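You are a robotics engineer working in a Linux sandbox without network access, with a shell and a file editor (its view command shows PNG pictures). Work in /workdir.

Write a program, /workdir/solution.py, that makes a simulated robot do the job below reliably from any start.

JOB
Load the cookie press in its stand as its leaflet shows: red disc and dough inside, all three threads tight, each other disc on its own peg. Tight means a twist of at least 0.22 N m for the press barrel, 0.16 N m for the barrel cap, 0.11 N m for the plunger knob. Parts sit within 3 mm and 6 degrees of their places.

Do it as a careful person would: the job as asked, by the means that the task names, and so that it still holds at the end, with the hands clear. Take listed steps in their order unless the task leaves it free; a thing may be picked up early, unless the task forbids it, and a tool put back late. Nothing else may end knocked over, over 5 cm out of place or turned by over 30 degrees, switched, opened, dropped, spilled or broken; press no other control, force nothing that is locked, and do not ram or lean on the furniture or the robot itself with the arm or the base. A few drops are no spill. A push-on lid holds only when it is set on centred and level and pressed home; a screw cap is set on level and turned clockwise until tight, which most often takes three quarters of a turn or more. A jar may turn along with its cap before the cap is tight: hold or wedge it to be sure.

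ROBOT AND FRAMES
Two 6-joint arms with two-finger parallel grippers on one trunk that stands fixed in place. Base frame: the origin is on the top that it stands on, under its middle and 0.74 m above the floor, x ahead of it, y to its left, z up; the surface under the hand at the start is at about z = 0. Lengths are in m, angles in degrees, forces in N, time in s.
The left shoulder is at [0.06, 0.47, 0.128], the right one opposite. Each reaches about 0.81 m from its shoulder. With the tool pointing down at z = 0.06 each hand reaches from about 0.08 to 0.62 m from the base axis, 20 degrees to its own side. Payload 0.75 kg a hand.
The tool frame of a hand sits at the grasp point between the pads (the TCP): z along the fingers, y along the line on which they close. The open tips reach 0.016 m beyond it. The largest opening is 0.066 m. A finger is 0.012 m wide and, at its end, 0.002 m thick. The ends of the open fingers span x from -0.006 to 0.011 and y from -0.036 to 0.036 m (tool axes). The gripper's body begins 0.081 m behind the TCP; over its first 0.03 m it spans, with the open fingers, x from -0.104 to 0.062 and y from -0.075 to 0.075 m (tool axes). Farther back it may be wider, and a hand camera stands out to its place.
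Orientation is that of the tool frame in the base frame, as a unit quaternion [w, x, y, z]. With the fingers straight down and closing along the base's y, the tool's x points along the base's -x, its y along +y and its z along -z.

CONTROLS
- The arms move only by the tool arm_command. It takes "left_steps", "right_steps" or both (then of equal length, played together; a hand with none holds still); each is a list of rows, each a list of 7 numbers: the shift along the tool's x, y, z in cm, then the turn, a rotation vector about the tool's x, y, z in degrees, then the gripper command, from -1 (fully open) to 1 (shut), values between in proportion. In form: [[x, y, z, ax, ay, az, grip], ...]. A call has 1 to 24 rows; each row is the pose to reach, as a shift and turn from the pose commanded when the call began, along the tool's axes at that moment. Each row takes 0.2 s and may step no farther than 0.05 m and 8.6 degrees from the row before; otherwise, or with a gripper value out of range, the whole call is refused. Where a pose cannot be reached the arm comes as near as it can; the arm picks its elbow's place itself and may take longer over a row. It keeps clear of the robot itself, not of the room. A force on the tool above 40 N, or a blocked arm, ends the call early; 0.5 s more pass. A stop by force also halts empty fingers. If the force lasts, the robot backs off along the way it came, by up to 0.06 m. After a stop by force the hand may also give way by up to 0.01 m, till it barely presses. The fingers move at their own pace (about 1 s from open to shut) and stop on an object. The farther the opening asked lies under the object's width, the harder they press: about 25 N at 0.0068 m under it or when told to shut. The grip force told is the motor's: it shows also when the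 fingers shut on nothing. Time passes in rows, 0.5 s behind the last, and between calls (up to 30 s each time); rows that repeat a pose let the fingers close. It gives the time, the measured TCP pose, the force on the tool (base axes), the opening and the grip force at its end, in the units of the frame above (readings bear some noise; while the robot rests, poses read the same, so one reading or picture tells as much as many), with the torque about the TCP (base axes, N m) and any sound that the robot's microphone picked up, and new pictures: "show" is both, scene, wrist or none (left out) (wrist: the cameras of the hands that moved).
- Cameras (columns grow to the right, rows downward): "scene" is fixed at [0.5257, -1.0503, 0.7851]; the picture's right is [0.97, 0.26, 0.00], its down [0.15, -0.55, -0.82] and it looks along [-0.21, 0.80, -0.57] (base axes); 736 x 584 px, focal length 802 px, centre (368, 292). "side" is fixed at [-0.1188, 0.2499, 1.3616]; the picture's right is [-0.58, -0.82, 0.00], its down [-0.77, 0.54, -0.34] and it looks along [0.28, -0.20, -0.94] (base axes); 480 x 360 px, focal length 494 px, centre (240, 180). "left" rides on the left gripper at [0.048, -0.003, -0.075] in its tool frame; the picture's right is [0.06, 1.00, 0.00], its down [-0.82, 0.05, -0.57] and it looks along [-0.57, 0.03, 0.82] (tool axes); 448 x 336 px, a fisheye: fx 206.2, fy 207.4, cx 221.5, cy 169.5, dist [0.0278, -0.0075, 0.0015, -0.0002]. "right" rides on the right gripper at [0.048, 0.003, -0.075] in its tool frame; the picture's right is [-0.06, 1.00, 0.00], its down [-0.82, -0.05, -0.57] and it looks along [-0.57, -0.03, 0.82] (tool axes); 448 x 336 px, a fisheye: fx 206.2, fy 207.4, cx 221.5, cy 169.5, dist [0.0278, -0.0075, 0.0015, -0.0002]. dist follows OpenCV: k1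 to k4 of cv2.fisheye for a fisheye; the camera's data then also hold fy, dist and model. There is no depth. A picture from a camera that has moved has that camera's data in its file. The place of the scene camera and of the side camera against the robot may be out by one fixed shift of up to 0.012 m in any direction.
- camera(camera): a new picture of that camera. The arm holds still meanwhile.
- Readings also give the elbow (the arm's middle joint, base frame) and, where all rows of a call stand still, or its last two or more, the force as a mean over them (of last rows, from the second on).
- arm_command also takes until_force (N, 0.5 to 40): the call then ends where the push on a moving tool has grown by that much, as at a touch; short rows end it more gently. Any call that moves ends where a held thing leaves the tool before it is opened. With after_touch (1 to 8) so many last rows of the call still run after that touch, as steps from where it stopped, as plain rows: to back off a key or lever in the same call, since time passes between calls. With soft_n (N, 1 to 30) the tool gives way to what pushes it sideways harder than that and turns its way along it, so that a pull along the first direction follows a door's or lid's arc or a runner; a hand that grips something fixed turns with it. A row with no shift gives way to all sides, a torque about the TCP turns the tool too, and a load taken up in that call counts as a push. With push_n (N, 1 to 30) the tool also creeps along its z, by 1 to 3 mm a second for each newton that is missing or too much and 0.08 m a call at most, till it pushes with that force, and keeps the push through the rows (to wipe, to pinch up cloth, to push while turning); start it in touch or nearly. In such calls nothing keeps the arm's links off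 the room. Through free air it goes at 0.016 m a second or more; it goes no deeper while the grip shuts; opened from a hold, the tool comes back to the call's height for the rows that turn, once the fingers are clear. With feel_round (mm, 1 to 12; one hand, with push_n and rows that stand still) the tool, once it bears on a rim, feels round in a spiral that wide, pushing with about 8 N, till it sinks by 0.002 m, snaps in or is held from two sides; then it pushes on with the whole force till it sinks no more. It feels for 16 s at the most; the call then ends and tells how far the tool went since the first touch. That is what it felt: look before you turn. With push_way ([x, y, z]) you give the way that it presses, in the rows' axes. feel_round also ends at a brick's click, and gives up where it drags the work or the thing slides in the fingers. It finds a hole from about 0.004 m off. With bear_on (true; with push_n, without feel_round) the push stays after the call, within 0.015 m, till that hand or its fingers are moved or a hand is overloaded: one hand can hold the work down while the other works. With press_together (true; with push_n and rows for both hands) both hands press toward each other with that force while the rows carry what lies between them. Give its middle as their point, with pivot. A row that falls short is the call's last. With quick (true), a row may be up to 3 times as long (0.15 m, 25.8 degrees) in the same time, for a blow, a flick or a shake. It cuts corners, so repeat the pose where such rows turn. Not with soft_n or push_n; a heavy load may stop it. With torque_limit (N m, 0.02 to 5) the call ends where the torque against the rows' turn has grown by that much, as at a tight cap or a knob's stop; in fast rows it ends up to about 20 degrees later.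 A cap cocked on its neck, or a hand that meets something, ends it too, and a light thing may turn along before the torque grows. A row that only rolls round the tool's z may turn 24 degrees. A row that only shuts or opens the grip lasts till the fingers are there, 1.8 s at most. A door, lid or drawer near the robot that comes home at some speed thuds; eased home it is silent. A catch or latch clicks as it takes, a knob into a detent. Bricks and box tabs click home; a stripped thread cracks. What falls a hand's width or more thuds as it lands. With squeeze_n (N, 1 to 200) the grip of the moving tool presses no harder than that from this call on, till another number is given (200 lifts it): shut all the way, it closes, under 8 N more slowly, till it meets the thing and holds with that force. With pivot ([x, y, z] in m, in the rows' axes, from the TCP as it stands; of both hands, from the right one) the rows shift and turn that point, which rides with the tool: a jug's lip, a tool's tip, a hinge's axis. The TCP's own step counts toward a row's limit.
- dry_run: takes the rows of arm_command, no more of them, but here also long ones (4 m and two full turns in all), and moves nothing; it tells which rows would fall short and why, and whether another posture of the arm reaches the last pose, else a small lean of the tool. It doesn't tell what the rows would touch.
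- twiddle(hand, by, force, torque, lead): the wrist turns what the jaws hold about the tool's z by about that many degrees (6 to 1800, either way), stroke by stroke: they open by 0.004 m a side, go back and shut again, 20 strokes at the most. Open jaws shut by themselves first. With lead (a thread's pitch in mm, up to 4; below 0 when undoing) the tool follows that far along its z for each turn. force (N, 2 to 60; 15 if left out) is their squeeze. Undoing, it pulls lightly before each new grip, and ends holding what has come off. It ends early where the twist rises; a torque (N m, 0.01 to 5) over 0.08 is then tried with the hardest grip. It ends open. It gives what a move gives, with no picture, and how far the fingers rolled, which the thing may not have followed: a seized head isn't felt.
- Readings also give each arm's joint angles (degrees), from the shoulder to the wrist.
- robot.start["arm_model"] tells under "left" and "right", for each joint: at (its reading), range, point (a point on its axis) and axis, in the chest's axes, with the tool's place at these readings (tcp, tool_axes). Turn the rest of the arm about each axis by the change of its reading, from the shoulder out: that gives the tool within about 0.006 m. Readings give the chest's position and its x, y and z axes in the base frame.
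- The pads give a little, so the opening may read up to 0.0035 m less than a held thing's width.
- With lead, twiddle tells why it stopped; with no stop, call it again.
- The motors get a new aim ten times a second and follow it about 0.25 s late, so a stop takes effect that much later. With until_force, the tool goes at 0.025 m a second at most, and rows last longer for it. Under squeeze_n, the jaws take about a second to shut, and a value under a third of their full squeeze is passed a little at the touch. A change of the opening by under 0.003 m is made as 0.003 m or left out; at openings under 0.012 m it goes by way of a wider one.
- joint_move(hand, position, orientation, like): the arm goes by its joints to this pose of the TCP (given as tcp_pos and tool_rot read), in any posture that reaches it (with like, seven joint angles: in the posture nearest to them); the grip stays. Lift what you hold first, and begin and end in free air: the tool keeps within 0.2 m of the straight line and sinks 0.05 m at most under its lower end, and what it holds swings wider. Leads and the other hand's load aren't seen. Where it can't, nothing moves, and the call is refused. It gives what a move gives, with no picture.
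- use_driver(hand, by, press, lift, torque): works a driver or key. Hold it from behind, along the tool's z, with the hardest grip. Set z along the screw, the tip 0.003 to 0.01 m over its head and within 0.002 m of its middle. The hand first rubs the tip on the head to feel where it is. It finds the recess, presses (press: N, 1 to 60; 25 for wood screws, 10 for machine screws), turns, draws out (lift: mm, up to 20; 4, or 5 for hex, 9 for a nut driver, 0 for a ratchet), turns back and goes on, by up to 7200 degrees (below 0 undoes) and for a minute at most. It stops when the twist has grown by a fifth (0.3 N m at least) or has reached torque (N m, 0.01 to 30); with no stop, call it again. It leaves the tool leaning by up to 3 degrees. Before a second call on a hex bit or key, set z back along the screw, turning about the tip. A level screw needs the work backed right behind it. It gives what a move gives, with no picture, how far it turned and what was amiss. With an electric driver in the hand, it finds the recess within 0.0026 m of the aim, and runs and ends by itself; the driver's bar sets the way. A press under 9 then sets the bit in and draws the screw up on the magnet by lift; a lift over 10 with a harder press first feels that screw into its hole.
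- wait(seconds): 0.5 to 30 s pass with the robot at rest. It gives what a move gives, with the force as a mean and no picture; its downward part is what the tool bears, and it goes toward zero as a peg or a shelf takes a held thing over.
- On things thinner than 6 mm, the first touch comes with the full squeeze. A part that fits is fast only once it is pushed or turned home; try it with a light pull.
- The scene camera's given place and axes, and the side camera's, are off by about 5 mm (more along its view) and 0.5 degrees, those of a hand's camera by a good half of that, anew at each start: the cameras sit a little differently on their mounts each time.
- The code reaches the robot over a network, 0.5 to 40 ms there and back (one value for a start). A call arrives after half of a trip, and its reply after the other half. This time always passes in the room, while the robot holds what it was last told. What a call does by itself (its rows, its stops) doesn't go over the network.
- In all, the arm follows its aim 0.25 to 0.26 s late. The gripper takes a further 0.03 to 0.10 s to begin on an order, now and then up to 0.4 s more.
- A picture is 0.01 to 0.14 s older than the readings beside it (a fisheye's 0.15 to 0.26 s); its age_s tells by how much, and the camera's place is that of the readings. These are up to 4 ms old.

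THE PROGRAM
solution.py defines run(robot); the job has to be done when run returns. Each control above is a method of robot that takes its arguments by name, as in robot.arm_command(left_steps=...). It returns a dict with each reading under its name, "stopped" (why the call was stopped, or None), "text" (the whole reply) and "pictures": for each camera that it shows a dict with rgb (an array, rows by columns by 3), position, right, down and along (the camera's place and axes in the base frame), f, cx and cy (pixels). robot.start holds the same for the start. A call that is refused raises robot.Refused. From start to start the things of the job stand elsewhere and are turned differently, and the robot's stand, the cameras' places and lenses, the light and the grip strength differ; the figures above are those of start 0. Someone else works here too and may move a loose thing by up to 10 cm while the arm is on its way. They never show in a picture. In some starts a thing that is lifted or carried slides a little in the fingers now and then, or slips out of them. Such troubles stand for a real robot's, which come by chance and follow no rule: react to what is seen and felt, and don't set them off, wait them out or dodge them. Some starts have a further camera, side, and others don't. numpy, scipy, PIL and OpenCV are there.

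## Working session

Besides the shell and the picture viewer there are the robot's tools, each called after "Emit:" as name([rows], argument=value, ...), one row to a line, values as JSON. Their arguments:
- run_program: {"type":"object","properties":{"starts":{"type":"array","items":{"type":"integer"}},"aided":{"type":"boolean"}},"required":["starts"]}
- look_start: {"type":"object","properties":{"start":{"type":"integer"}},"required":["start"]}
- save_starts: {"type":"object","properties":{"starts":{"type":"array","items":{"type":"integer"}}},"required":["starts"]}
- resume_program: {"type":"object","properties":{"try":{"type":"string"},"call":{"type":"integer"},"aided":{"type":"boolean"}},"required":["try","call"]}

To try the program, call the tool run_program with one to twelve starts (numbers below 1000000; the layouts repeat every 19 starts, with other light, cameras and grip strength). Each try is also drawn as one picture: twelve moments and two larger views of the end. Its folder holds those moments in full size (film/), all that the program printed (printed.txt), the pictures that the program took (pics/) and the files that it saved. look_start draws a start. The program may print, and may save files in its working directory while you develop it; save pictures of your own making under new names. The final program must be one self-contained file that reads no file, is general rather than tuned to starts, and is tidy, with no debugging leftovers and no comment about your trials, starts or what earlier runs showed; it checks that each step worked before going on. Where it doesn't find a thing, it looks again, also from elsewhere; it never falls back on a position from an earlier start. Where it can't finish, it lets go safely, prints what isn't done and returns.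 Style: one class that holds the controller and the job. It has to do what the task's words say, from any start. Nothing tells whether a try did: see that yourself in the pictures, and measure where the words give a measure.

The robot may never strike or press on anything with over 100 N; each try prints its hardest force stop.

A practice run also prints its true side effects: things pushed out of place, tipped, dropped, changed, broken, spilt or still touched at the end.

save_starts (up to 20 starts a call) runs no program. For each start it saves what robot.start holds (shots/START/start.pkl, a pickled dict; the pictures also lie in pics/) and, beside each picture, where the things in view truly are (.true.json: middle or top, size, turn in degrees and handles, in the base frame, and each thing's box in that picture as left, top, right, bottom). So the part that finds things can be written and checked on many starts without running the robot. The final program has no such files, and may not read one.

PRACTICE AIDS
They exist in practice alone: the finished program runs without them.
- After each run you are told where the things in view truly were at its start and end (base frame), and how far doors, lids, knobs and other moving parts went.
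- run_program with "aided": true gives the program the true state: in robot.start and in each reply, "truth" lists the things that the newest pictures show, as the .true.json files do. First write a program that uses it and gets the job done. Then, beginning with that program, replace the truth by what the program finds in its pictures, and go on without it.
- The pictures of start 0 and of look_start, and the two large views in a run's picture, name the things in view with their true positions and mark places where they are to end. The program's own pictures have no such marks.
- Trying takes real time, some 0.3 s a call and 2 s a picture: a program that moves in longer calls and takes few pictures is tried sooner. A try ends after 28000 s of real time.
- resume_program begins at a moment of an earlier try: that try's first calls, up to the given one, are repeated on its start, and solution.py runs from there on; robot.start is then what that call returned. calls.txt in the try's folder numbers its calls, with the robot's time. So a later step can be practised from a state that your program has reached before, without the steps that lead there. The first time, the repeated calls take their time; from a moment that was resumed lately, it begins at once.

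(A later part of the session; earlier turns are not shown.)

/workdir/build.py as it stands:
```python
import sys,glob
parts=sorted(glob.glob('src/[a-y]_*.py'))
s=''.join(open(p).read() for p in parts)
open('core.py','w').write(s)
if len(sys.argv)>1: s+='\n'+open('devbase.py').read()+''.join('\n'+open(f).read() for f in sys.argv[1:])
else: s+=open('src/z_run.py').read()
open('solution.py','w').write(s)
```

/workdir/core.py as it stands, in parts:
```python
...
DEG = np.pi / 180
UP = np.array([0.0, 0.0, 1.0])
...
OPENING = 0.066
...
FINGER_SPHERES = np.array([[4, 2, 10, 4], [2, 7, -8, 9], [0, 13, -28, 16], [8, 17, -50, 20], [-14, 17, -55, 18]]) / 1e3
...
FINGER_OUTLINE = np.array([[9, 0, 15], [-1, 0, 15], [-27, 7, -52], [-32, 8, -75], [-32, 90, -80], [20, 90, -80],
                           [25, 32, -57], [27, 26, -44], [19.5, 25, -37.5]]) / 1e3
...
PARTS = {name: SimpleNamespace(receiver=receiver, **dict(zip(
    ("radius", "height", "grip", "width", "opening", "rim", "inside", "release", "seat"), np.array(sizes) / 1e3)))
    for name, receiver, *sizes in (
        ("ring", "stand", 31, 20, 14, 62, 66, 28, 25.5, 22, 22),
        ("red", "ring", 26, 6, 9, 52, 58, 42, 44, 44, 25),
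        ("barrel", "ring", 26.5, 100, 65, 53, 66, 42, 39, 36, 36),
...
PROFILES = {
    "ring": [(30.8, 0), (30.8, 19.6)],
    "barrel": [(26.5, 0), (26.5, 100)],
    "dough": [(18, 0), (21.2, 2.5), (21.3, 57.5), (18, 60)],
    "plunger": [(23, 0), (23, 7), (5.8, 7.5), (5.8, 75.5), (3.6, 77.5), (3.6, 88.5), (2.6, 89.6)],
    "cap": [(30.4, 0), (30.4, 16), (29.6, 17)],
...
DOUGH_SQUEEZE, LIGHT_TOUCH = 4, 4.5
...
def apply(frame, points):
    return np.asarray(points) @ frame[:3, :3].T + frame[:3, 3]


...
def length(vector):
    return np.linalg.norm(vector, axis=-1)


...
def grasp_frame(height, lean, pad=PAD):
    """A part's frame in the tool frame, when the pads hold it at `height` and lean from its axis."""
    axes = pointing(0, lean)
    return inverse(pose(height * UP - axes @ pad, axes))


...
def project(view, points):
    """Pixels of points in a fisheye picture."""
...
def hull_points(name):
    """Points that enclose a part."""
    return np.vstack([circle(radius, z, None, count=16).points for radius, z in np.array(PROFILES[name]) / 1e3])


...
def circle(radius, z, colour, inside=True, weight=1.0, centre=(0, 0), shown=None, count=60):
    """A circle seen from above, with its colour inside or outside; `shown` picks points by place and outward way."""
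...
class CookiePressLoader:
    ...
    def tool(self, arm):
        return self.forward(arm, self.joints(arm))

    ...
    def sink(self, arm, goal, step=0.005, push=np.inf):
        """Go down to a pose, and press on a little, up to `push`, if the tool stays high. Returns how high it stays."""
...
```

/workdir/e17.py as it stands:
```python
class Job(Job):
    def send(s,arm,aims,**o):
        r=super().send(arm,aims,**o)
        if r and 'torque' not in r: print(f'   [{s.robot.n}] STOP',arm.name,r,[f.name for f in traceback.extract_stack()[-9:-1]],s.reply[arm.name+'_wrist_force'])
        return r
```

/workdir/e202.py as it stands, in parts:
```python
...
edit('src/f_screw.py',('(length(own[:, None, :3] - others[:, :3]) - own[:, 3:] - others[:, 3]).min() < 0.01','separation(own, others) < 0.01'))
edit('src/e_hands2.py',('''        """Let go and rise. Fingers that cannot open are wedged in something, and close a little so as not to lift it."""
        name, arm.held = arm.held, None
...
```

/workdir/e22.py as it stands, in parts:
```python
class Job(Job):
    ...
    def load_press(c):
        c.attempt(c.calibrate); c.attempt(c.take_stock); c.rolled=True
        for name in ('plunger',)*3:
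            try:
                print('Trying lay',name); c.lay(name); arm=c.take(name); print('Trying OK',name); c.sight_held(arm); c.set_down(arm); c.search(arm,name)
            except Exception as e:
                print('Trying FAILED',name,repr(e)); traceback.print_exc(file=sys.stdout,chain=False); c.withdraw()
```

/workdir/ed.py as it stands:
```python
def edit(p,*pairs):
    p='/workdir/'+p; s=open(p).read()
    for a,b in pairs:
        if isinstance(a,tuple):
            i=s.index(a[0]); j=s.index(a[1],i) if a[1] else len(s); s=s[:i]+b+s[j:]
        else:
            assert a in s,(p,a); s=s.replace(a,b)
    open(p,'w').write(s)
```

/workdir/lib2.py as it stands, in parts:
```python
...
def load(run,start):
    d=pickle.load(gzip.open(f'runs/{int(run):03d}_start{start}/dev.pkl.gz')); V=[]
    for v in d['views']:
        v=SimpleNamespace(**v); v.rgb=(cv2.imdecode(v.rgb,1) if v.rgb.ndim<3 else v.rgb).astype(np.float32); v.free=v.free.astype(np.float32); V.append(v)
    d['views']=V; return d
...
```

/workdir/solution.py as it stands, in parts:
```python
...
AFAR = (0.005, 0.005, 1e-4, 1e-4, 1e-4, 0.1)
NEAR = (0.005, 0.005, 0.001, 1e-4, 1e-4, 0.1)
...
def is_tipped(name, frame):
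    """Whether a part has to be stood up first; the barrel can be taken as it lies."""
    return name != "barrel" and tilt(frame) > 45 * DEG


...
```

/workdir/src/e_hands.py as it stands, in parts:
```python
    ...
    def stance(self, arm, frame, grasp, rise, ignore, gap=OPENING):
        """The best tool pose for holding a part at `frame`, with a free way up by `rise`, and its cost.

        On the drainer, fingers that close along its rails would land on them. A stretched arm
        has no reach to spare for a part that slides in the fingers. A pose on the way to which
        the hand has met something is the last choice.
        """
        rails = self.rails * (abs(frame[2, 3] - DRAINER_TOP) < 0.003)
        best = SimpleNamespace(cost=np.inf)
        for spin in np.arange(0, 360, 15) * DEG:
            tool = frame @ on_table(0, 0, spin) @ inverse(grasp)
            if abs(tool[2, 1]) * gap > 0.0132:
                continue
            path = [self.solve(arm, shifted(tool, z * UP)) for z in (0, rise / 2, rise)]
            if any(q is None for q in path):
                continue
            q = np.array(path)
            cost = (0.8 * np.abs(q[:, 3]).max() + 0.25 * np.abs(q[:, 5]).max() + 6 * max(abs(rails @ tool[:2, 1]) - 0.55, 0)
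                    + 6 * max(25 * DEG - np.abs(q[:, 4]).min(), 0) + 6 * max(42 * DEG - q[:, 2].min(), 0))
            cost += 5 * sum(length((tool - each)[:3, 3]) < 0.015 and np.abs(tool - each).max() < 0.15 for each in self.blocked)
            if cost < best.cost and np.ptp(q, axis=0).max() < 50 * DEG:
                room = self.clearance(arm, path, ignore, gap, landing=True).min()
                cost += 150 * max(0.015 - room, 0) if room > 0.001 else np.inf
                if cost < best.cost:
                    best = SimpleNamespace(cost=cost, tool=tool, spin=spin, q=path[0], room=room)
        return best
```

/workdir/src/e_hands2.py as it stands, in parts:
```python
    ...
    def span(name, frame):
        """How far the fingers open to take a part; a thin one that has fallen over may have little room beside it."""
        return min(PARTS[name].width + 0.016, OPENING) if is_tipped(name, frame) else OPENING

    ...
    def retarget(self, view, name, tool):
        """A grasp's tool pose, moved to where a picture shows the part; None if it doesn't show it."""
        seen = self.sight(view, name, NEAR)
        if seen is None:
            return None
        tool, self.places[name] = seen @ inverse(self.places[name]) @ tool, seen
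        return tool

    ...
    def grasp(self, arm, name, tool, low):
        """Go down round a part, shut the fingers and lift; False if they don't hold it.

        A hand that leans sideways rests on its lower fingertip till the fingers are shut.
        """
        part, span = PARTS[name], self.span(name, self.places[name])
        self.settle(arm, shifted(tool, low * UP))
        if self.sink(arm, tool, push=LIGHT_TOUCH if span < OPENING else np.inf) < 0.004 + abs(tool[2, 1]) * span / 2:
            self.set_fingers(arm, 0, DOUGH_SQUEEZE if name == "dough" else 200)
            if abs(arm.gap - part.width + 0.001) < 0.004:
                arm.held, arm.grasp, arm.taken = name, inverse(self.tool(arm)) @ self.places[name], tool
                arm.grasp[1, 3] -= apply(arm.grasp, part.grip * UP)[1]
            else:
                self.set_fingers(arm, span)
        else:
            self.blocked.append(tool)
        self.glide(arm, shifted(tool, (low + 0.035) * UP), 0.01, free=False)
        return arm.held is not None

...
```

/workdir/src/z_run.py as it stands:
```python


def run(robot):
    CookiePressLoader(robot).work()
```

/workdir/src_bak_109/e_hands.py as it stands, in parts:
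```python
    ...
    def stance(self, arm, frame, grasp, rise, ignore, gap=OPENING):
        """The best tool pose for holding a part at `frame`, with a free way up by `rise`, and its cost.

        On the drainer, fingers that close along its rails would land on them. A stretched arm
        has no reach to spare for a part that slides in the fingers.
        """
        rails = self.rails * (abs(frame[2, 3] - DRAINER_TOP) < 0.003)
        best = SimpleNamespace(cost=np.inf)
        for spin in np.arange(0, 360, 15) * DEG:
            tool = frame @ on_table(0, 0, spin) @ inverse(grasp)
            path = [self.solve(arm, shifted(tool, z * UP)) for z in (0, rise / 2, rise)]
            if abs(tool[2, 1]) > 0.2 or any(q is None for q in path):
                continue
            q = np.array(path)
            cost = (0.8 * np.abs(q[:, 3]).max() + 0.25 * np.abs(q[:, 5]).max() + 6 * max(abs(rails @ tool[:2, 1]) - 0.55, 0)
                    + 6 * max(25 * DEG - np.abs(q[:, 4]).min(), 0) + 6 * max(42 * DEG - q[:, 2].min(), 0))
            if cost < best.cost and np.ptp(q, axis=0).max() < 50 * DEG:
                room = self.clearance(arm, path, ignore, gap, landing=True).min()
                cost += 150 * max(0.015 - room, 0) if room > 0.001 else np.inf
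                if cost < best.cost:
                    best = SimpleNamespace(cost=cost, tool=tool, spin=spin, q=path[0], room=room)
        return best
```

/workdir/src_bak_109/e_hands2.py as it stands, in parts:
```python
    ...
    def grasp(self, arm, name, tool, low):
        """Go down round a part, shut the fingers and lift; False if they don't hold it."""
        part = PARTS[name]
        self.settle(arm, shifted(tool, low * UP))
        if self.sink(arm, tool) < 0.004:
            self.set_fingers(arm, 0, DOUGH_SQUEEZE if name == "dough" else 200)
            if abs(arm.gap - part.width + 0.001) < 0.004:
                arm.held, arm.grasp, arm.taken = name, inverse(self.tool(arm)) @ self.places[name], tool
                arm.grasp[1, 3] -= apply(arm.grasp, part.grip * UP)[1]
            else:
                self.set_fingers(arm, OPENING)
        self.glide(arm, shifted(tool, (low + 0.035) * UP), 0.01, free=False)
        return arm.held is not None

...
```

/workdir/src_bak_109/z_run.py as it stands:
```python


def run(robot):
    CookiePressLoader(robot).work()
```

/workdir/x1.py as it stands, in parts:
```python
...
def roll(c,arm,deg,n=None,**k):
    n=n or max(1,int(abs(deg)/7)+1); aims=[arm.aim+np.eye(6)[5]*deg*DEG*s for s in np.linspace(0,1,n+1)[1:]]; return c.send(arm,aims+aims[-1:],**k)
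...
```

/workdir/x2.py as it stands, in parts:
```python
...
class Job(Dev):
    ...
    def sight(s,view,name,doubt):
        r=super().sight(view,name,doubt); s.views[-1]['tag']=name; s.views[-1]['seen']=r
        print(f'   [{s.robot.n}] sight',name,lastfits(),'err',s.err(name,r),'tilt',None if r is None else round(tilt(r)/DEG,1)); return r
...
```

```bash
cd /workdir && python3 - <<'E'
from ed import edit
edit('src/e_hands.py',('abs(tool[2, 1]) * gap > 0.0132','abs(tool[2, 1]) > 0.2'))
edit('src/e_hands2.py',
('if self.sink(arm, tool, push=LIGHT_TOUCH if span < OPENING else np.inf) < 0.004 + abs(tool[2, 1]) * span / 2:','if self.sink(arm, tool, push=LIGHT_TOUCH if span < OPENING else np.inf) < 0.004:'),
('''        """Go down round a part, shut the fingers and lift; False if they don't hold it.

        A hand that leans sideways rests on its lower fingertip till the fingers are shut.
        """
''','''        """Go down round a part, shut the fingers and lift; False if they don't hold it."""
'''))
E
python3 build.py; export OMP_NUM_THREADS=1; (timeout 500 python3 t114.py plunger "range(2)" v & timeout 250 python3 t114.py plunger "range(2,4)" v; wait); grep -h -B9 "roll -\?0.2" runs/113_start184/log.txt | grep "plan\|sink" | cut -c1-100; grep -h -A12 "INSPECT plunger True.* 103" runs/0[0-9]*/log.txt runs/10[0-9]*/log.txt | grep "plan plunger\|grasp plunger\|STOP" | cut -c1-80 | head -50
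```

```text
plunger {'ok': 28, 'no hand can get at the': 6, '<4mm': 2, '<7mm': 2} 39 s [(2, 1, 'no han'), (2, 10, 'no han'), (2, 15, 'no han'), (2, 17, '<4mm'), (3, 2, '<7mm'), (3, 5, '<7mm'), (3, 8, 'no han'), (3, 9, 'no han'), (3, 14, '<4mm'), (3, 17, 'no han')]
plunger {'ok': 30, 'no hand can get at the': 4, '<7mm': 2, '<4mm': 2} 39 s [(0, 3, 'no han'), (0, 6, '<7mm'), (0, 14, 'no han'), (1, 4, '<4mm'), (1, 6, '<4mm'), (1, 11, 'no han'), (1, 14, 'no han'), (1, 16, '<7mm')]
   sink miss -1.0 roll 0.0 gap 0.066 F [0.4, -0.8, 0.7]
   sink miss -0.7 roll -0.0 gap 0.011 F [-0.1, 0.5, 0.9]
 plan plunger 3.07 right lean 122
   sink miss 4.4 roll 0.25 gap 0.0288 F [-1.4, -10.7, 15.2]
 plan plunger 3.03 right lean 75
   [243] STOP right stopped in row 12 (right hand): the force on the tool passed its limit at 49 N (
   sink miss 18.4 roll 0.24 gap 0.0269 F [0.4, 1.3, 4.7]
 plan plunger 2.33 right lean 75
   sink miss 5.9 roll 0.24 gap 0.0256 F [-3.7, -5.1, 21.0]
   sink miss 0.8 roll -0.0 gap 0.066 F [-0.1, -0.2, 0.2]
   sink miss -0.3 roll 0.01 gap 0.0109 F [0.8, 0.0, 0.1]
 plan plunger 2.65 right lean 135
   sink miss 4.9 roll 0.26 gap 0.0283 F [-0.8, -6.9, 11.3]
   sink miss 0.0 roll -0.0 gap 0.0108 F [0.8, -0.2, 0.8]
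 plan plunger 2.36 right lean 75
   sink miss 5.5 roll 0.25 gap 0.026 F [-2.8, -2.8, 16.7]
   sink miss 0.2 roll -0.0 gap 0.066 F [1.4, 0.1, 0.6]
   sink miss 0.0 roll -0.0 gap 0.0108 F [0.7, -0.3, -0.2]
 plan plunger 2.64 right lean 135
   sink miss 4.8 roll 0.26 gap 0.0284 F [-1.3, -6.1, 10.2]
   sink miss -0.2 roll 0.0 gap 0.0112 F [0.2, 0.6, 2.3]
 plan plunger 2.62 right lean 75
   sink miss 10.1 roll 0.26 gap 0.0252 F [-4.4, -6.4, 27.7]
 plan plunger 2.65 right lean 75
   sink miss 6.1 roll -0.25 gap 0.0292 F [-6.4, -10.6, 22.3]
 plan plunger 2.66 right lean 75
   sink miss 6.4 roll -0.24 gap 0.0293 F [-7.2, -13.5, 28.9]
 plan plunger 2.66 right lean 75
   [691] STOP right stopped in row 12 (right hand): the force on the tool passed its limit at 43 N (
   sink miss 5.9 roll -0.24 gap 0.0274 F [-1.7, -2.4, 5.0]
 plan plunger 1.61 left lean 75
   [465] grasp plunger True gap 10.9
 plan plunger 0.03 left lean 0
 plan plunger 2.01 left lean 75
   [442] grasp plunger True gap 10.9
 plan plunger 1.18 left lean 15
```

```bash
cd /workdir && cat > t113.py <<'E'
from core import *
for name,gaps in (('plunger',(.028,.036,.044,.066)),('dough',(.057,.066))):
  for gap in gaps:
    pr=np.array(PROFILES[name])/1e3
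    pr=np.vstack([np.linspace(a,b,12) for a,b in zip(pr,pr[1:])])
    pts=np.array([(r*np.cos(a),r*np.sin(a),z) for r,z in pr if z<.02 for a in np.arange(0,6.28,.1)])
    O=FINGER_OUTLINE+(0,gap/2,0); O=np.vstack([np.linspace(a,b,20) for a,b in zip(O,np.roll(O,-1,0))]); S=FINGER_SPHERES+(0,gap/2,0,0)
    row=[]
    for lean in (45,-45,58,30,75,135,-135,122,-122,148):
        p=apply(grasp_frame(PARTS[name].grip,lean*DEG),pts)
        row.append(f'{lean}:{(length(p[:,None]-S[:,:3])-S[:,3]).min()*1e3:.0f}/{length(p[:,None]-O).min()*1e3:.0f}')
    print(name,gap,*row)
E
python3 t113.py; cat > t115.py <<'E'
from lib2 import *
d=load(113,184); ims=[]
for lim in (243,273,433,594,624,691):
    v=[v for v in d['views'] if v.n<lim][-1]
    im=cv2.resize(np.clip(v.rgb,0,255).astype(np.uint8)[...,::-1].copy(),None,fx=1.2,fy=1.2)
    if getattr(v,'seen',None) is not None:
        for p in project(v,apply(v.seen,hull_points('plunger')))*1.2: cv2.circle(im,tuple(int(x) for x in p),1,(0,255,0),-1)
        print(v.n,(apply(v.seen,.068*UP)*1e3).round(1))
    cv2.putText(im,str(v.n),(3,14),0,.5,(0,255,255),1); ims.append(im)
cv2.imwrite('v/a.png',np.vstack([np.hstack(ims[i:i+3]) for i in range(0,len(ims),3)]))
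E
python3 t115.py; grep "sight plunger.*tilt 10" runs/113_start184/log.txt | cut -c1-90 | awk '{print $1,$7,$8,$9,$10,$11,$12}' | tr '\n' ';'
```

```text
plunger 0.028 45:45/42 -45:45/42 58:45/42 30:45/42 75:45/43 135:12/24 -135:5/5 122:23/32 -122:16/17 148:1/18
plunger 0.036 45:46/43 -45:46/43 58:46/43 30:46/43 75:46/44 135:14/27 -135:7/8 122:25/35 -122:18/18 148:4/22
plunger 0.044 45:47/44 -45:47/44 58:47/44 30:47/44 75:47/45 135:16/30 -135:10/11 122:27/38 -122:21/21 148:6/26
plunger 0.066 45:52/49 -45:52/49 58:52/49 30:52/49 75:52/50 135:24/40 -135:19/20 122:34/46 -122:28/28 148:15/37
dough 0.057 45:32/28 -45:32/28 58:32/29 30:32/29 75:32/29 135:16/24 -135:11/12 122:21/26 -122:16/15 148:11/23
dough 0.066 45:33/30 -45:33/30 58:33/30 30:33/30 75:33/31 135:19/28 -135:15/16 122:24/29 -122:19/18 148:15/27
240 [ 141.8 -184.6   -6. ]
268 [ 133.1 -182.5    6.5]
429 [ 131.8 -181.6    7. ]
591 [ 136.1 -180.     2.3]
618 [ 132.8 -177.8    6.9]
687 [ 135.1 -186.1    6.8]
[192] [ 0. 3.8 -1.4] tilt 103.9;[195] [-0.2 3.4 -0.7] tilt 103.9 ;[231] [ 0.5 1.8 -4.8] tilt 105.9;[234] [ 1.4 2. -6.6] tilt 105.9;[237] [ 7.8 1. -14. ] tilt;[240] [ 6.9 1.3 -13.7] tilt 106.0;[265] [-1.1 2.5 -1.8] tilt 104.1 ;[268] [-1.6 2.5 -1.9] tilt 104.1 ;[389] [-0.2 3.1 -0.4] tilt 102.9 ;[392] [ 0.2 4.3 -0.7] tilt 102.9;[426] [-1.7 2.8 -1.1] tilt 103.6 ;[429] [-1.9 2.8 -1.6] tilt 103.6 ;[550] [-0.6 3.8 -0.7] tilt 102.8 ;[553] [-0. 4.9 -0.8] tilt 102.8 ;[588] [-0.4 3. -3.6] tilt 104.2 ;[591] [ 1.4 1.7 -6.1] tilt 104.2;[615] [-1.5 3.1 -0.8] tilt 104.4 ;[618] [-1.9 3.3 -1.4] tilt 104.4 ;[655] [-1.3 3.5 -1.7] tilt 103.7 ;[658] [-1.4 3.4 -2.1] tilt 103.7 ;[684] [-1.2 3. -2. ] tilt 104.2;[687] [-1.6 3.3 -1.6] tilt 104.2 ;
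```

View /workdir/v/a.png

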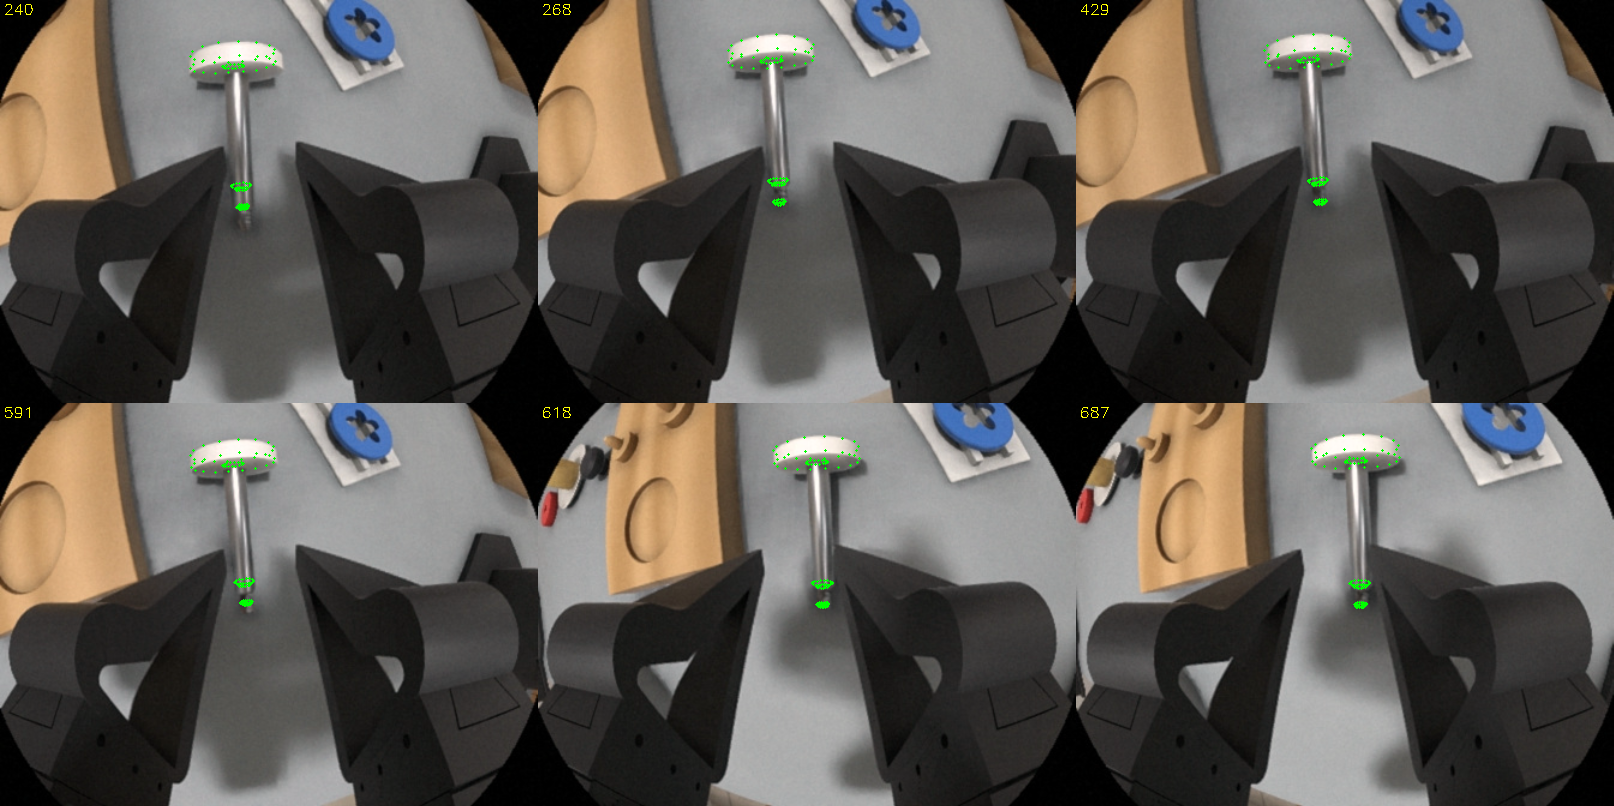

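```bash
cd /workdir && python3 - <<'E'
from ed import edit
edit('src/e_hands2.py',('''a thin one that has fallen over may have little room beside it."""
        return min(PARTS[name].width + 0.016, OPENING) if''','''one that has fallen over may have little room beside it."""
        return PARTS[name].opening if'''),
('''        """A grasp's tool pose, moved to where a picture shows the part; None if it doesn't show it."""
        seen = self.sight(view, name, NEAR)
''','''        """A grasp's tool pose, moved to where a picture shows the part; None if it doesn't show it.

        A part that has fallen over keeps the height that pictures from several sides have given it.
        """
        seen = self.sight(view, name, AFAR if is_tipped(name, self.places[name]) else NEAR)
'''))
edit('e22.py',('c.rolled=True','c.rolled=False'),("('plunger',)*3","('plunger',)*3+('cap','dough')"))
E
python3 build.py; awk 'length>130' solution.py; export OMP_NUM_THREADS=1; (timeout 500 python3 t114.py plunger "range(2)" & timeout 250 python3 t114.py plunger "range(2,4)"; wait); diff -r src_bak_109 src; python3 build.py x2.py e16.py e17.py e22.py
```

```text
plunger {'ok': 28, '<7mm': 3, 'no hand can get at the': 5, '<4mm': 2} 39 s 
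plunger {'ok': 27, 'no hand can get at the': 7, '<7mm': 1, '<4mm': 3} 39 s 
diff -r src_bak_109/c_motion.py src/c_motion.py
17a18
>         self.blocked = []
302c303
<             rooms.append(from_box(self.stand, STAND_HALF, STAND_TOP) + excused)
---
>             rooms.append(from_box(self.stand, STAND_HALF, STAND_TOP) + excused * (points[..., 2] > STAND_TOP - 0.003))
diff -r src_bak_109/e_hands.py src/e_hands.py
8c8,9
<         has no reach to spare for a part that slides in the fingers.
---
>         has no reach to spare for a part that slides in the fingers. A pose on the way to which
>         the hand has met something is the last choice.
13a15,16
>             if abs(tool[2, 1]) > 0.2:
>                 continue
15c18
<             if abs(tool[2, 1]) > 0.2 or any(q is None for q in path):
---
>             if any(q is None for q in path):
19a23
>             cost += 5 * sum(length((tool - each)[:3, 3]) < 0.015 and np.abs(tool - each).max() < 0.15 for each in self.blocked)
diff -r src_bak_109/e_hands2.py src/e_hands2.py
36c36
<             pick = self.stance(arm, frame, grasp, self.headroom(name, frame) + 0.035, ignore)
---
>             pick = self.stance(arm, frame, grasp, self.headroom(name, frame) + 0.035, ignore, self.span(name, frame))
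51a52,56
>     def span(name, frame):
>         """How far the fingers open to take a part; one that has fallen over may have little room beside it."""
>         return PARTS[name].opening if is_tipped(name, frame) else OPENING
> 
>     @staticmethod
59,60c64,68
<         """A grasp's tool pose, moved to where a picture shows the part; None if it doesn't show it."""
<         seen = self.sight(view, name, NEAR)
---
>         """A grasp's tool pose, moved to where a picture shows the part; None if it doesn't show it.
> 
>         A part that has fallen over keeps the height that pictures from several sides have given it.
>         """
>         seen = self.sight(view, name, AFAR if is_tipped(name, self.places[name]) else NEAR)
105a114
>                 self.lose(name)
111c120
<             self.set_fingers(arm, OPENING)
---
>             self.set_fingers(arm, self.span(name, plan.frame))
126c135
<         part = PARTS[name]
---
>         part, span = PARTS[name], self.span(name, self.places[name])
128c137
<         if self.sink(arm, tool) < 0.004:
---
>         if self.sink(arm, tool, push=LIGHT_TOUCH if span < OPENING else np.inf) < 0.004:
134c143,145
<                 self.set_fingers(arm, OPENING)
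---
>                 self.set_fingers(arm, span)
>         else:
>             self.blocked.append(tool)
```

Emit:
run_program(starts=[182,184,179], aided=true)

```text
start 182: the program ran to its end; ended at 768 s after 577 calls; force stops 0; side effects: none; picture: runs/114_start182/film.png
truly, at the start (base frame, m): press stand middle [0.291, -0.025, 0.028], turned -90.0 degrees; nose ring middle [0.11, 0.094, 0.01], turned 129.0 degrees; blue disc middle [0.331, -0.27, 0.016], turned -86.0 degrees; red disc middle [0.405, -0.265, 0.016], turned -86.0 degrees; green disc middle [0.479, -0.259, 0.016], turned -86.0 degrees; yellow disc middle [0.553, -0.254, 0.016], turned -86.0 degrees; chilled dough log middle [0.177, 0.259, 0.034], turned -91.0 degrees; press plunger middle [0.417, 0.217, 0.045], turned -175.0 degrees; press barrel middle [0.58, 0.308, 0.026], turned -4.0 degrees; barrel cap middle [0.446, 0.101, 0.009], turned -70.0 degrees; plunger knob middle [0.443, -0.114, 0.016], turned 74.0 degrees; ribbed drainer middle [0.442, -0.262, 0.007], turned -86.0 degrees; white saucer middle [0.177, 0.259, 0.007], turned -91.0 degrees; press leaflet middle [0.626, 0.012, 0.133], turned -92.0 degrees; sugar bee middle [0.305, -0.53, 0.038], turned 0.0 degrees; cake pillar middle [0.357, -0.53, 0.05], turned -90.0 degrees
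truly, at the end (base frame, m): press stand middle [0.291, -0.025, 0.028], turned -90.0 degrees; nose ring middle [0.11, 0.094, 0.01], turned 129.0 degrees; blue disc middle [0.331, -0.27, 0.016], turned -86.0 degrees; red disc middle [0.405, -0.265, 0.016], turned -86.0 degrees; green disc middle [0.479, -0.259, 0.016], turned -86.0 degrees; yellow disc middle [0.553, -0.254, 0.016], turned -86.0 degrees; chilled dough log middle [0.237, 0.227, 0.021], turned 142.0 degrees; press plunger middle [0.273, 0.145, 0.045], turned -9.0 degrees; press barrel middle [0.58, 0.308, 0.026], turned -4.0 degrees; barrel cap middle [0.43, 0.051, 0.009], turned 155.0 degrees; plunger knob middle [0.443, -0.114, 0.016], turned 74.0 degrees; sugar bee middle [0.253, -0.53, 0.038], turned 0.0 degrees; sugar bee middle [0.305, -0.53, 0.038], turned 0.0 degrees; cake pillar middle [0.357, -0.53, 0.05], turned -90.0 degrees; sugar bee middle [0.253, -0.585, 0.038], turned 0.0 degrees; sugar bee middle [0.305, -0.585, 0.038], turned 0.0 degrees
Trying lay plunger
Trying FAILED plunger Trouble('the plunger part slipped from the fingers')
Traceback (most recent call last):
Trying lay plunger
Trying OK plunger
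Trying lay plunger
Trying FAILED plunger Trouble("the right arm's goal is out of its reach")
Traceback (most recent call last):
Trying lay cap
Trying FAILED cap Trouble('the left arm cannot reach [0.44 0.06 0.04]')
Traceback (most recent call last):
Trying lay dough
  TRUTH 
real 770 calls 571 t 767.8

start 184: the program ran to its end; ended at 775 s after 577 calls; force stops 0; side effects: none; picture: runs/114_start184/film.png
truly, at the start (base frame, m): press stand middle [0.241, -0.046, 0.028], turned 9.0 degrees; nose ring middle [0.406, 0.095, 0.01], turned -21.0 degrees; blue disc middle [0.234, -0.275, 0.016], turned -67.0 degrees; red disc middle [0.302, -0.247, 0.016], turned -67.0 degrees; green disc middle [0.371, -0.219, 0.016], turned -67.0 degrees; yellow disc middle [0.439, -0.19, 0.016], turned -67.0 degrees; chilled dough log middle [0.289, 0.189, 0.034], turned -88.0 degrees; press plunger middle [0.448, -0.029, 0.045], turned -17.0 degrees; press barrel middle [0.459, 0.343, 0.026], turned 53.0 degrees; barrel cap middle [0.261, 0.293, 0.009], turned 171.0 degrees; plunger knob middle [0.269, 0.085, 0.016], turned 110.0 degrees; white saucer middle [0.289, 0.189, 0.007], turned -88.0 degrees; ribbed drainer middle [0.336, -0.233, 0.007], turned -67.0 degrees; press leaflet middle [0.626, 0.059, 0.133], turned -91.0 degrees; sugar bee middle [0.305, -0.53, 0.038], turned 0.0 degrees; cake pillar middle [0.357, -0.53, 0.05], turned -90.0 degrees
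truly, at the end (base frame, m): press stand middle [0.241, -0.046, 0.028], turned 9.0 degrees; nose ring middle [0.406, 0.095, 0.01], turned -21.0 degrees; blue disc middle [0.234, -0.275, 0.016], turned -67.0 degrees; red disc middle [0.302, -0.247, 0.016], turned -67.0 degrees; green disc middle [0.371, -0.219, 0.016], turned -67.0 degrees; yellow disc middle [0.439, -0.19, 0.016], turned -67.0 degrees; chilled dough log middle [0.102, -0.188, 0.022], turned 91.0 degrees; press plunger middle [0.113, 0.09, 0.014], turned 125.0 degrees; press barrel middle [0.459, 0.343, 0.026], turned 53.0 degrees; barrel cap middle [0.163, 0.087, 0.009], turned -35.0 degrees; plunger knob middle [0.269, 0.085, 0.016], turned 110.0 degrees; sugar bee middle [0.305, -0.53, 0.038], turned 0.0 degrees; sugar bee middle [0.253, -0.53, 0.038], turned 0.0 degrees; cake pillar middle [0.357, -0.53, 0.05], turned -90.0 degrees; sugar bee middle [0.305, -0.585, 0.038], turned 0.0 degrees; sugar bee middle [0.253, -0.585, 0.038], turned 0.0 degrees
Trying lay plunger
Trying OK plunger
Trying lay plunger
Trying FAILED plunger Trouble('the plunger part slipped from the fingers')
Traceback (most recent call last):
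Trying lay plunger
Trying FAILED plunger Trouble('no hand can get at the plunger part')
Traceback (most recent call last):
Trying lay cap
Trying OK cap
Trying lay dough
Trying FAILED dough Trouble('the dough part slipped from the fingers')
  TRUTH 
real 743 calls 573 t 775.1

start 179: the program ran to its end; ended at 1027 s after 782 calls; force stops 0; side effects: none; picture: runs/114_start179/film.png
truly, at the start (base frame, m): press stand middle [0.392, -0.106, 0.028], turned 175.0 degrees; nose ring middle [0.457, 0.223, 0.01], turned -145.0 degrees; blue disc middle [0.205, -0.253, 0.016], turned -87.0 degrees; red disc middle [0.279, -0.249, 0.016], turned -87.0 degrees; green disc middle [0.353, -0.245, 0.016], turned -87.0 degrees; yellow disc middle [0.427, -0.24, 0.016], turned -87.0 degrees; chilled dough log middle [0.282, 0.306, 0.034], turned -88.0 degrees; press plunger middle [0.341, 0.054, 0.045], turned -178.0 degrees; press barrel middle [0.207, 0.002, 0.026], turned 57.0 degrees; barrel cap middle [0.355, 0.133, 0.009], turned -100.0 degrees; plunger knob middle [0.132, 0.119, 0.016], turned -107.0 degrees; ribbed drainer middle [0.316, -0.247, 0.007], turned -87.0 degrees; white saucer middle [0.282, 0.306, 0.007], turned -88.0 degrees; press leaflet middle [0.634, 0.02, 0.133], turned -90.0 degrees; cake pillar middle [0.357, -0.53, 0.05], turned -90.0 degrees; sugar bee middle [0.305, -0.53, 0.038], turned 0.0 degrees
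truly, at the end (base frame, m): press stand middle [0.392, -0.106, 0.028], turned 175.0 degrees; nose ring middle [0.458, 0.225, 0.01], turned -145.0 degrees; blue disc middle [0.205, -0.253, 0.016], turned -87.0 degrees; red disc middle [0.279, -0.249, 0.016], turned -87.0 degrees; green disc middle [0.353, -0.245, 0.016], turned -87.0 degrees; yellow disc middle [0.427, -0.24, 0.016], turned -87.0 degrees; chilled dough log middle [0.414, 0.152, 0.021], turned 167.0 degrees; press plunger middle [0.38, 0.075, 0.014], turned 1.0 degrees; press barrel middle [0.207, 0.002, 0.026], turned 57.0 degrees; barrel cap middle [0.166, -0.126, 0.031], turned 97.0 degrees; plunger knob middle [0.132, 0.119, 0.016], turned -107.0 degrees; sugar bee middle [0.305, -0.53, 0.038], turned 0.0 degrees; sugar bee middle [0.253, -0.53, 0.038], turned 0.0 degrees; cake pillar middle [0.357, -0.53, 0.05], turned -90.0 degrees; sugar bee middle [0.305, -0.585, 0.038], turned 0.0 degrees; sugar bee middle [0.253, -0.585, 0.038], turned 0.0 degrees
Trying lay plunger
Trying OK plunger
Trying lay plunger
Trying FAILED plunger Trouble('the plunger part slipped from the fingers')
Traceback (most recent call last):
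Trying lay plunger
Trying FAILED plunger Trouble('no hand can get at the plunger part')
Traceback (most recent call last):
Trying lay cap
Trying FAILED cap Trouble('the cap part could not be picked up')
Traceback (most recent call last):
Trying lay dough
  TRUTH 
real 998 calls 776 t 1027.1
```

```bash
cd /workdir && python3 build.py; for s in 182 184 179; do echo "#### $s"; sed -n '/Trying lay/,$p' runs/114_start$s/log.txt | grep -B1 -A1 "gap 0.0\(39[5-9]\|40\|4 \|41\|55\|56\).* F\|STOP\|thud" | grep "sight\|sink\|grasp\|STOP\|thud" | cut -c1-110; done
```

```text
#### 182
   [169] sight plunger 0.51/122 0.51/122 err [ 1.5  3.3 -0.2] tilt 104.8
   sink miss 0.8 roll -0.0 gap 0.0401 F [1.9, 0.1, 5.6]
   [176] grasp plunger True gap 11.0
   [243] sight plunger 0.49/122 0.49/122 err [ 1.8  3.3 -0.9] tilt 104.8
   sink miss 1.3 roll 0.01 gap 0.0399 F [-2.0, 0.2, 7.3]
   [249] grasp plunger True gap 11.0
   [565 joint_move t=757.5] heard: thud | stopped (left hand): the held thing left the tool; the commanded pos
#### 184
   [174] sight plunger 0.81/122 0.81/122 err [-3.3  2.5 -1.1] tilt 103.0
   sink miss 0.9 roll 0.0 gap 0.0401 F [0.0, 2.2, 6.0]
   [181] grasp plunger True gap 11.0
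#### 179
   [699] sight dough 0.90/77 0.85/82 err [-4.9  1.9  0.6] tilt 90.4
   sink miss -1.2 roll -0.0 gap 0.0563 F [0.6, -0.2, -0.1]
   [703] grasp dough True gap 37.0
```

```bash
cd /workdir && diff -r src_bak_109 src; ls runs | tail -5; tail -60 runs/114_start179/log.txt
```

```text
diff -r src_bak_109/c_motion.py src/c_motion.py
17a18
>         self.blocked = []
302c303
<             rooms.append(from_box(self.stand, STAND_HALF, STAND_TOP) + excused)
---
>             rooms.append(from_box(self.stand, STAND_HALF, STAND_TOP) + excused * (points[..., 2] > STAND_TOP - 0.003))
diff -r src_bak_109/e_hands.py src/e_hands.py
8c8,9
<         has no reach to spare for a part that slides in the fingers.
---
>         has no reach to spare for a part that slides in the fingers. A pose on the way to which
>         the hand has met something is the last choice.
13a15,16
>             if abs(tool[2, 1]) > 0.2:
>                 continue
15c18
<             if abs(tool[2, 1]) > 0.2 or any(q is None for q in path):
---
>             if any(q is None for q in path):
19a23
>             cost += 5 * sum(length((tool - each)[:3, 3]) < 0.015 and np.abs(tool - each).max() < 0.15 for each in self.blocked)
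diff -r src_bak_109/e_hands2.py src/e_hands2.py
36c36
<             pick = self.stance(arm, frame, grasp, self.headroom(name, frame) + 0.035, ignore)
---
>             pick = self.stance(arm, frame, grasp, self.headroom(name, frame) + 0.035, ignore, self.span(name, frame))
51a52,56
>     def span(name, frame):
>         """How far the fingers open to take a part; one that has fallen over may have little room beside it."""
>         return PARTS[name].opening if is_tipped(name, frame) else OPENING
> 
>     @staticmethod
59,60c64,68
<         """A grasp's tool pose, moved to where a picture shows the part; None if it doesn't show it."""
<         seen = self.sight(view, name, NEAR)
---
>         """A grasp's tool pose, moved to where a picture shows the part; None if it doesn't show it.
> 
>         A part that has fallen over keeps the height that pictures from several sides have given it.
>         """
>         seen = self.sight(view, name, AFAR if is_tipped(name, self.places[name]) else NEAR)
105a114
>                 self.lose(name)
111c120
<             self.set_fingers(arm, OPENING)
---
>             self.set_fingers(arm, self.span(name, plan.frame))
126c135
<         part = PARTS[name]
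---
>         part, span = PARTS[name], self.span(name, self.places[name])
128c137
<         if self.sink(arm, tool) < 0.004:
---
>         if self.sink(arm, tool, push=LIGHT_TOUCH if span < OPENING else np.inf) < 0.004:
134c143,145
<                 self.set_fingers(arm, OPENING)
---
>                 self.set_fingers(arm, span)
>         else:
>             self.blocked.append(tool)
113_start182
113_start184
114_start179
114_start182
114_start184
   [574] sight cap 0.87/196 0.88/196 err [-3.2  0.5 -1.1] tilt 177.7
   sink miss 0.4 roll -0.03 gap 0.066 F [0.1, 0.2, 1.3]
   [579] grasp cap True gap 60.2
   [581] held cap 0.88/196 1.00/75 change [ 0.2 -1.   0.3] 2.3 err [-4.   1.  -1.3] foot 74.2 tilt 179.0 180 F [-0.7, -0.1, -2.5]
   sink miss -0.4 roll 0.0 gap 0.0602 F [-0.4, 0.5, 0.0]
   [587] SET DOWN cap tilt 90 180 err [-42.   -4.   21.4]
   [602] INSPECT cap True 0.96 views 3 guess err [-2.5  1.7 -0.5] err [-1.7  2.  -1.8] tilt 178 180
 plan cap 3.87 right lean -135
   [608] sight cap 0.98/181 0.98/181 err [-2.2  0.8 -1.7] tilt 178.4
   [611] sight cap 0.89/195 0.89/195 err [-2.1  0.7 -1.4] tilt 178.4
   sink miss -0.1 roll -0.01 gap 0.066 F [-0.1, -0.8, 1.1]
   [615] grasp cap True gap 60.2
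   [617] held cap 0.89/195 1.00/70 change [ 0.9 -0.9 -0.1] 1.8 err [-3.7  1.3 -0.8] foot 72.7 tilt 179.5 180 F [-0.2, -0.6, -1.3]
REFUSED joint_move it found no way there; nothing moved {'position': [0.145, -0.108, 0.115], 'like': [100.144, 8.632, 0.0, 115.119, -51.431, 71.181, -58.804]}
   sink miss 0.7 roll -0.0 gap 0.0602 F [-0.5, 0.6, 0.1]
   [624] SET DOWN cap tilt 90 96 err [-6.   6.  -0.6]
   [639] INSPECT cap True 0.86 views 3 guess err [-3.6  2.  -0.3] err [-2.1  2.2 -2.2] tilt 95 96
Trying FAILED cap Trouble('the cap part could not be picked up')
Traceback (most recent call last):
  File "solution.py", line 2362, in load_press
    print('Trying lay',name); c.lay(name); arm=c.take(name); print('Trying OK',name); c.sight_held(arm); c.set_down(arm); c.search(arm,name)
                                               ~~~~~~^^^^^^
  File "solution.py", line 1575, in take
    raise Trouble(f"the {name} part could not be picked up")
<run_path>.Trouble: the cap part could not be picked up
Trying lay dough
   [649] sight dough 1.00/55 1.00/55 err [-6.   1.2  0.4] tilt 0.0
   [652] sight dough 0.94/77 0.94/77 err [-5.6  0.9  0.9] tilt 0.0
   sink miss 0.3 roll -0.0 gap 0.066 F [1.8, -0.1, 0.7]
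   [659] grasp dough True gap 37.5
   [661] held dough 0.94/77 1.00/63 change [-0.1  0.4 -0.4] 0.5 err [-5.2  0.9  1.7] foot 59.7 tilt 0.6 0 F [0.9, 0.8, -1.7]
   sink miss 0.6 roll 0.0 gap 0.0372 F [0.9, 0.0, 1.4]
   DROP holder gap 0.066 F [0.9, 0.0, 1.4] 3.0  TRUTH barrel [261.7 -91.5] z0 t90 y57 | dough [  80.9 -250.8] z-3 t90 y135
  TRUTH barrel [261.7 -91.5] z0 t90 y57 | dough [  80.9 -250.8] z-3 t90 y134
   [688] INSPECT dough True 0.97 views 3 guess err [-5.2  1.8  4.3] err [-4.7  2.   0.4] tilt 90 90
 plan dough 1.2 left lean 45
   [696] sight dough 1.00/80 1.00/80 err [-5.   1.7  0.5] tilt 90.4
   [699] sight dough 0.90/77 0.85/82 err [-4.9  1.9  0.6] tilt 90.4
   sink miss -1.2 roll -0.0 gap 0.0563 F [0.6, -0.2, -0.1]
   [703] grasp dough True gap 37.0
   [705] held dough 0.85/82 0.95/62 change [-0.3  0.6 -0.2] 1.2 err [-3.7  2.7  1.3] foot 92.0 tilt 91.5 90 F [0.1, -0.4, -2.8]
   sink miss 1.0 roll -0.01 gap 0.0372 F [-0.6, 0.4, 3.7]
   DROP holder gap 0.066 F [-0.6, 0.4, 3.7] 5.2  TRUTH barrel [261.7 -91.5] z0 t90 y57 | dough [  80.3 -254.9] z0 t1 y-67
  TRUTH barrel [261.7 -91.5] z0 t90 y57 | dough [  80.3 -254.9] z0 t0 y-67
   [713] SET DOWN dough tilt 0 0 err [-2.  1. -0.]
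   [728] INSPECT dough True 0.97 views 3 guess err [-5.8  1.6  4. ] err [-5.   1.9 -0.2] tilt 0 0
 plan dough 0.61 left lean 15
   [735] sight dough 1.00/76 1.00/76 err [-5.2  2.8  0.2] tilt 0.3
   [738] sight dough 1.00/76 1.00/76 err [-5.5  2.9  0.4] tilt 0.3
   sink miss 0.0 roll 0.0 gap 0.066 F [1.5, -0.7, 1.9]
   [744] grasp dough True gap 37.5
Trying OK dough
   [746] held dough 1.00/76 0.98/58 change [-0.2 -0.3 -0.9] 0.7 err [-4.4  3.2  1.8] foot 56.8 tilt 0.6 0 F [0.6, -0.5, -3.0]
   sink miss -2.1 roll 0.0 gap 0.0375 F [0.0, 1.1, 1.4]
   DROP holder gap 0.066 F [0.0, 1.1, 1.4] 3.8  TRUTH barrel [261.7 -91.5] z0 t90 y57 | dough [  75.1 -219.2] z-1 t26 y-115
  TRUTH barrel [261.7 -91.5] z0 t90 y57 | dough [  68.6 -258.9] z-3 t90 y167
   [755] SET DOWN dough tilt 0 90 err [-14. -32.   9.]
   [771] INSPECT dough True 0.96 views 3 guess err [-4.7  1.8  4.3] err [-5.   1.8  0.9] tilt 91 90
Not done: put the ring part, put the red part, put the barrel part, screw the barrel part, put the dough part, put the plunger part, put the cap part, screw the cap part, put the knob part, screw the knob part, put the blue part, put the green part, put the yellow part.
  TRUTH 
```

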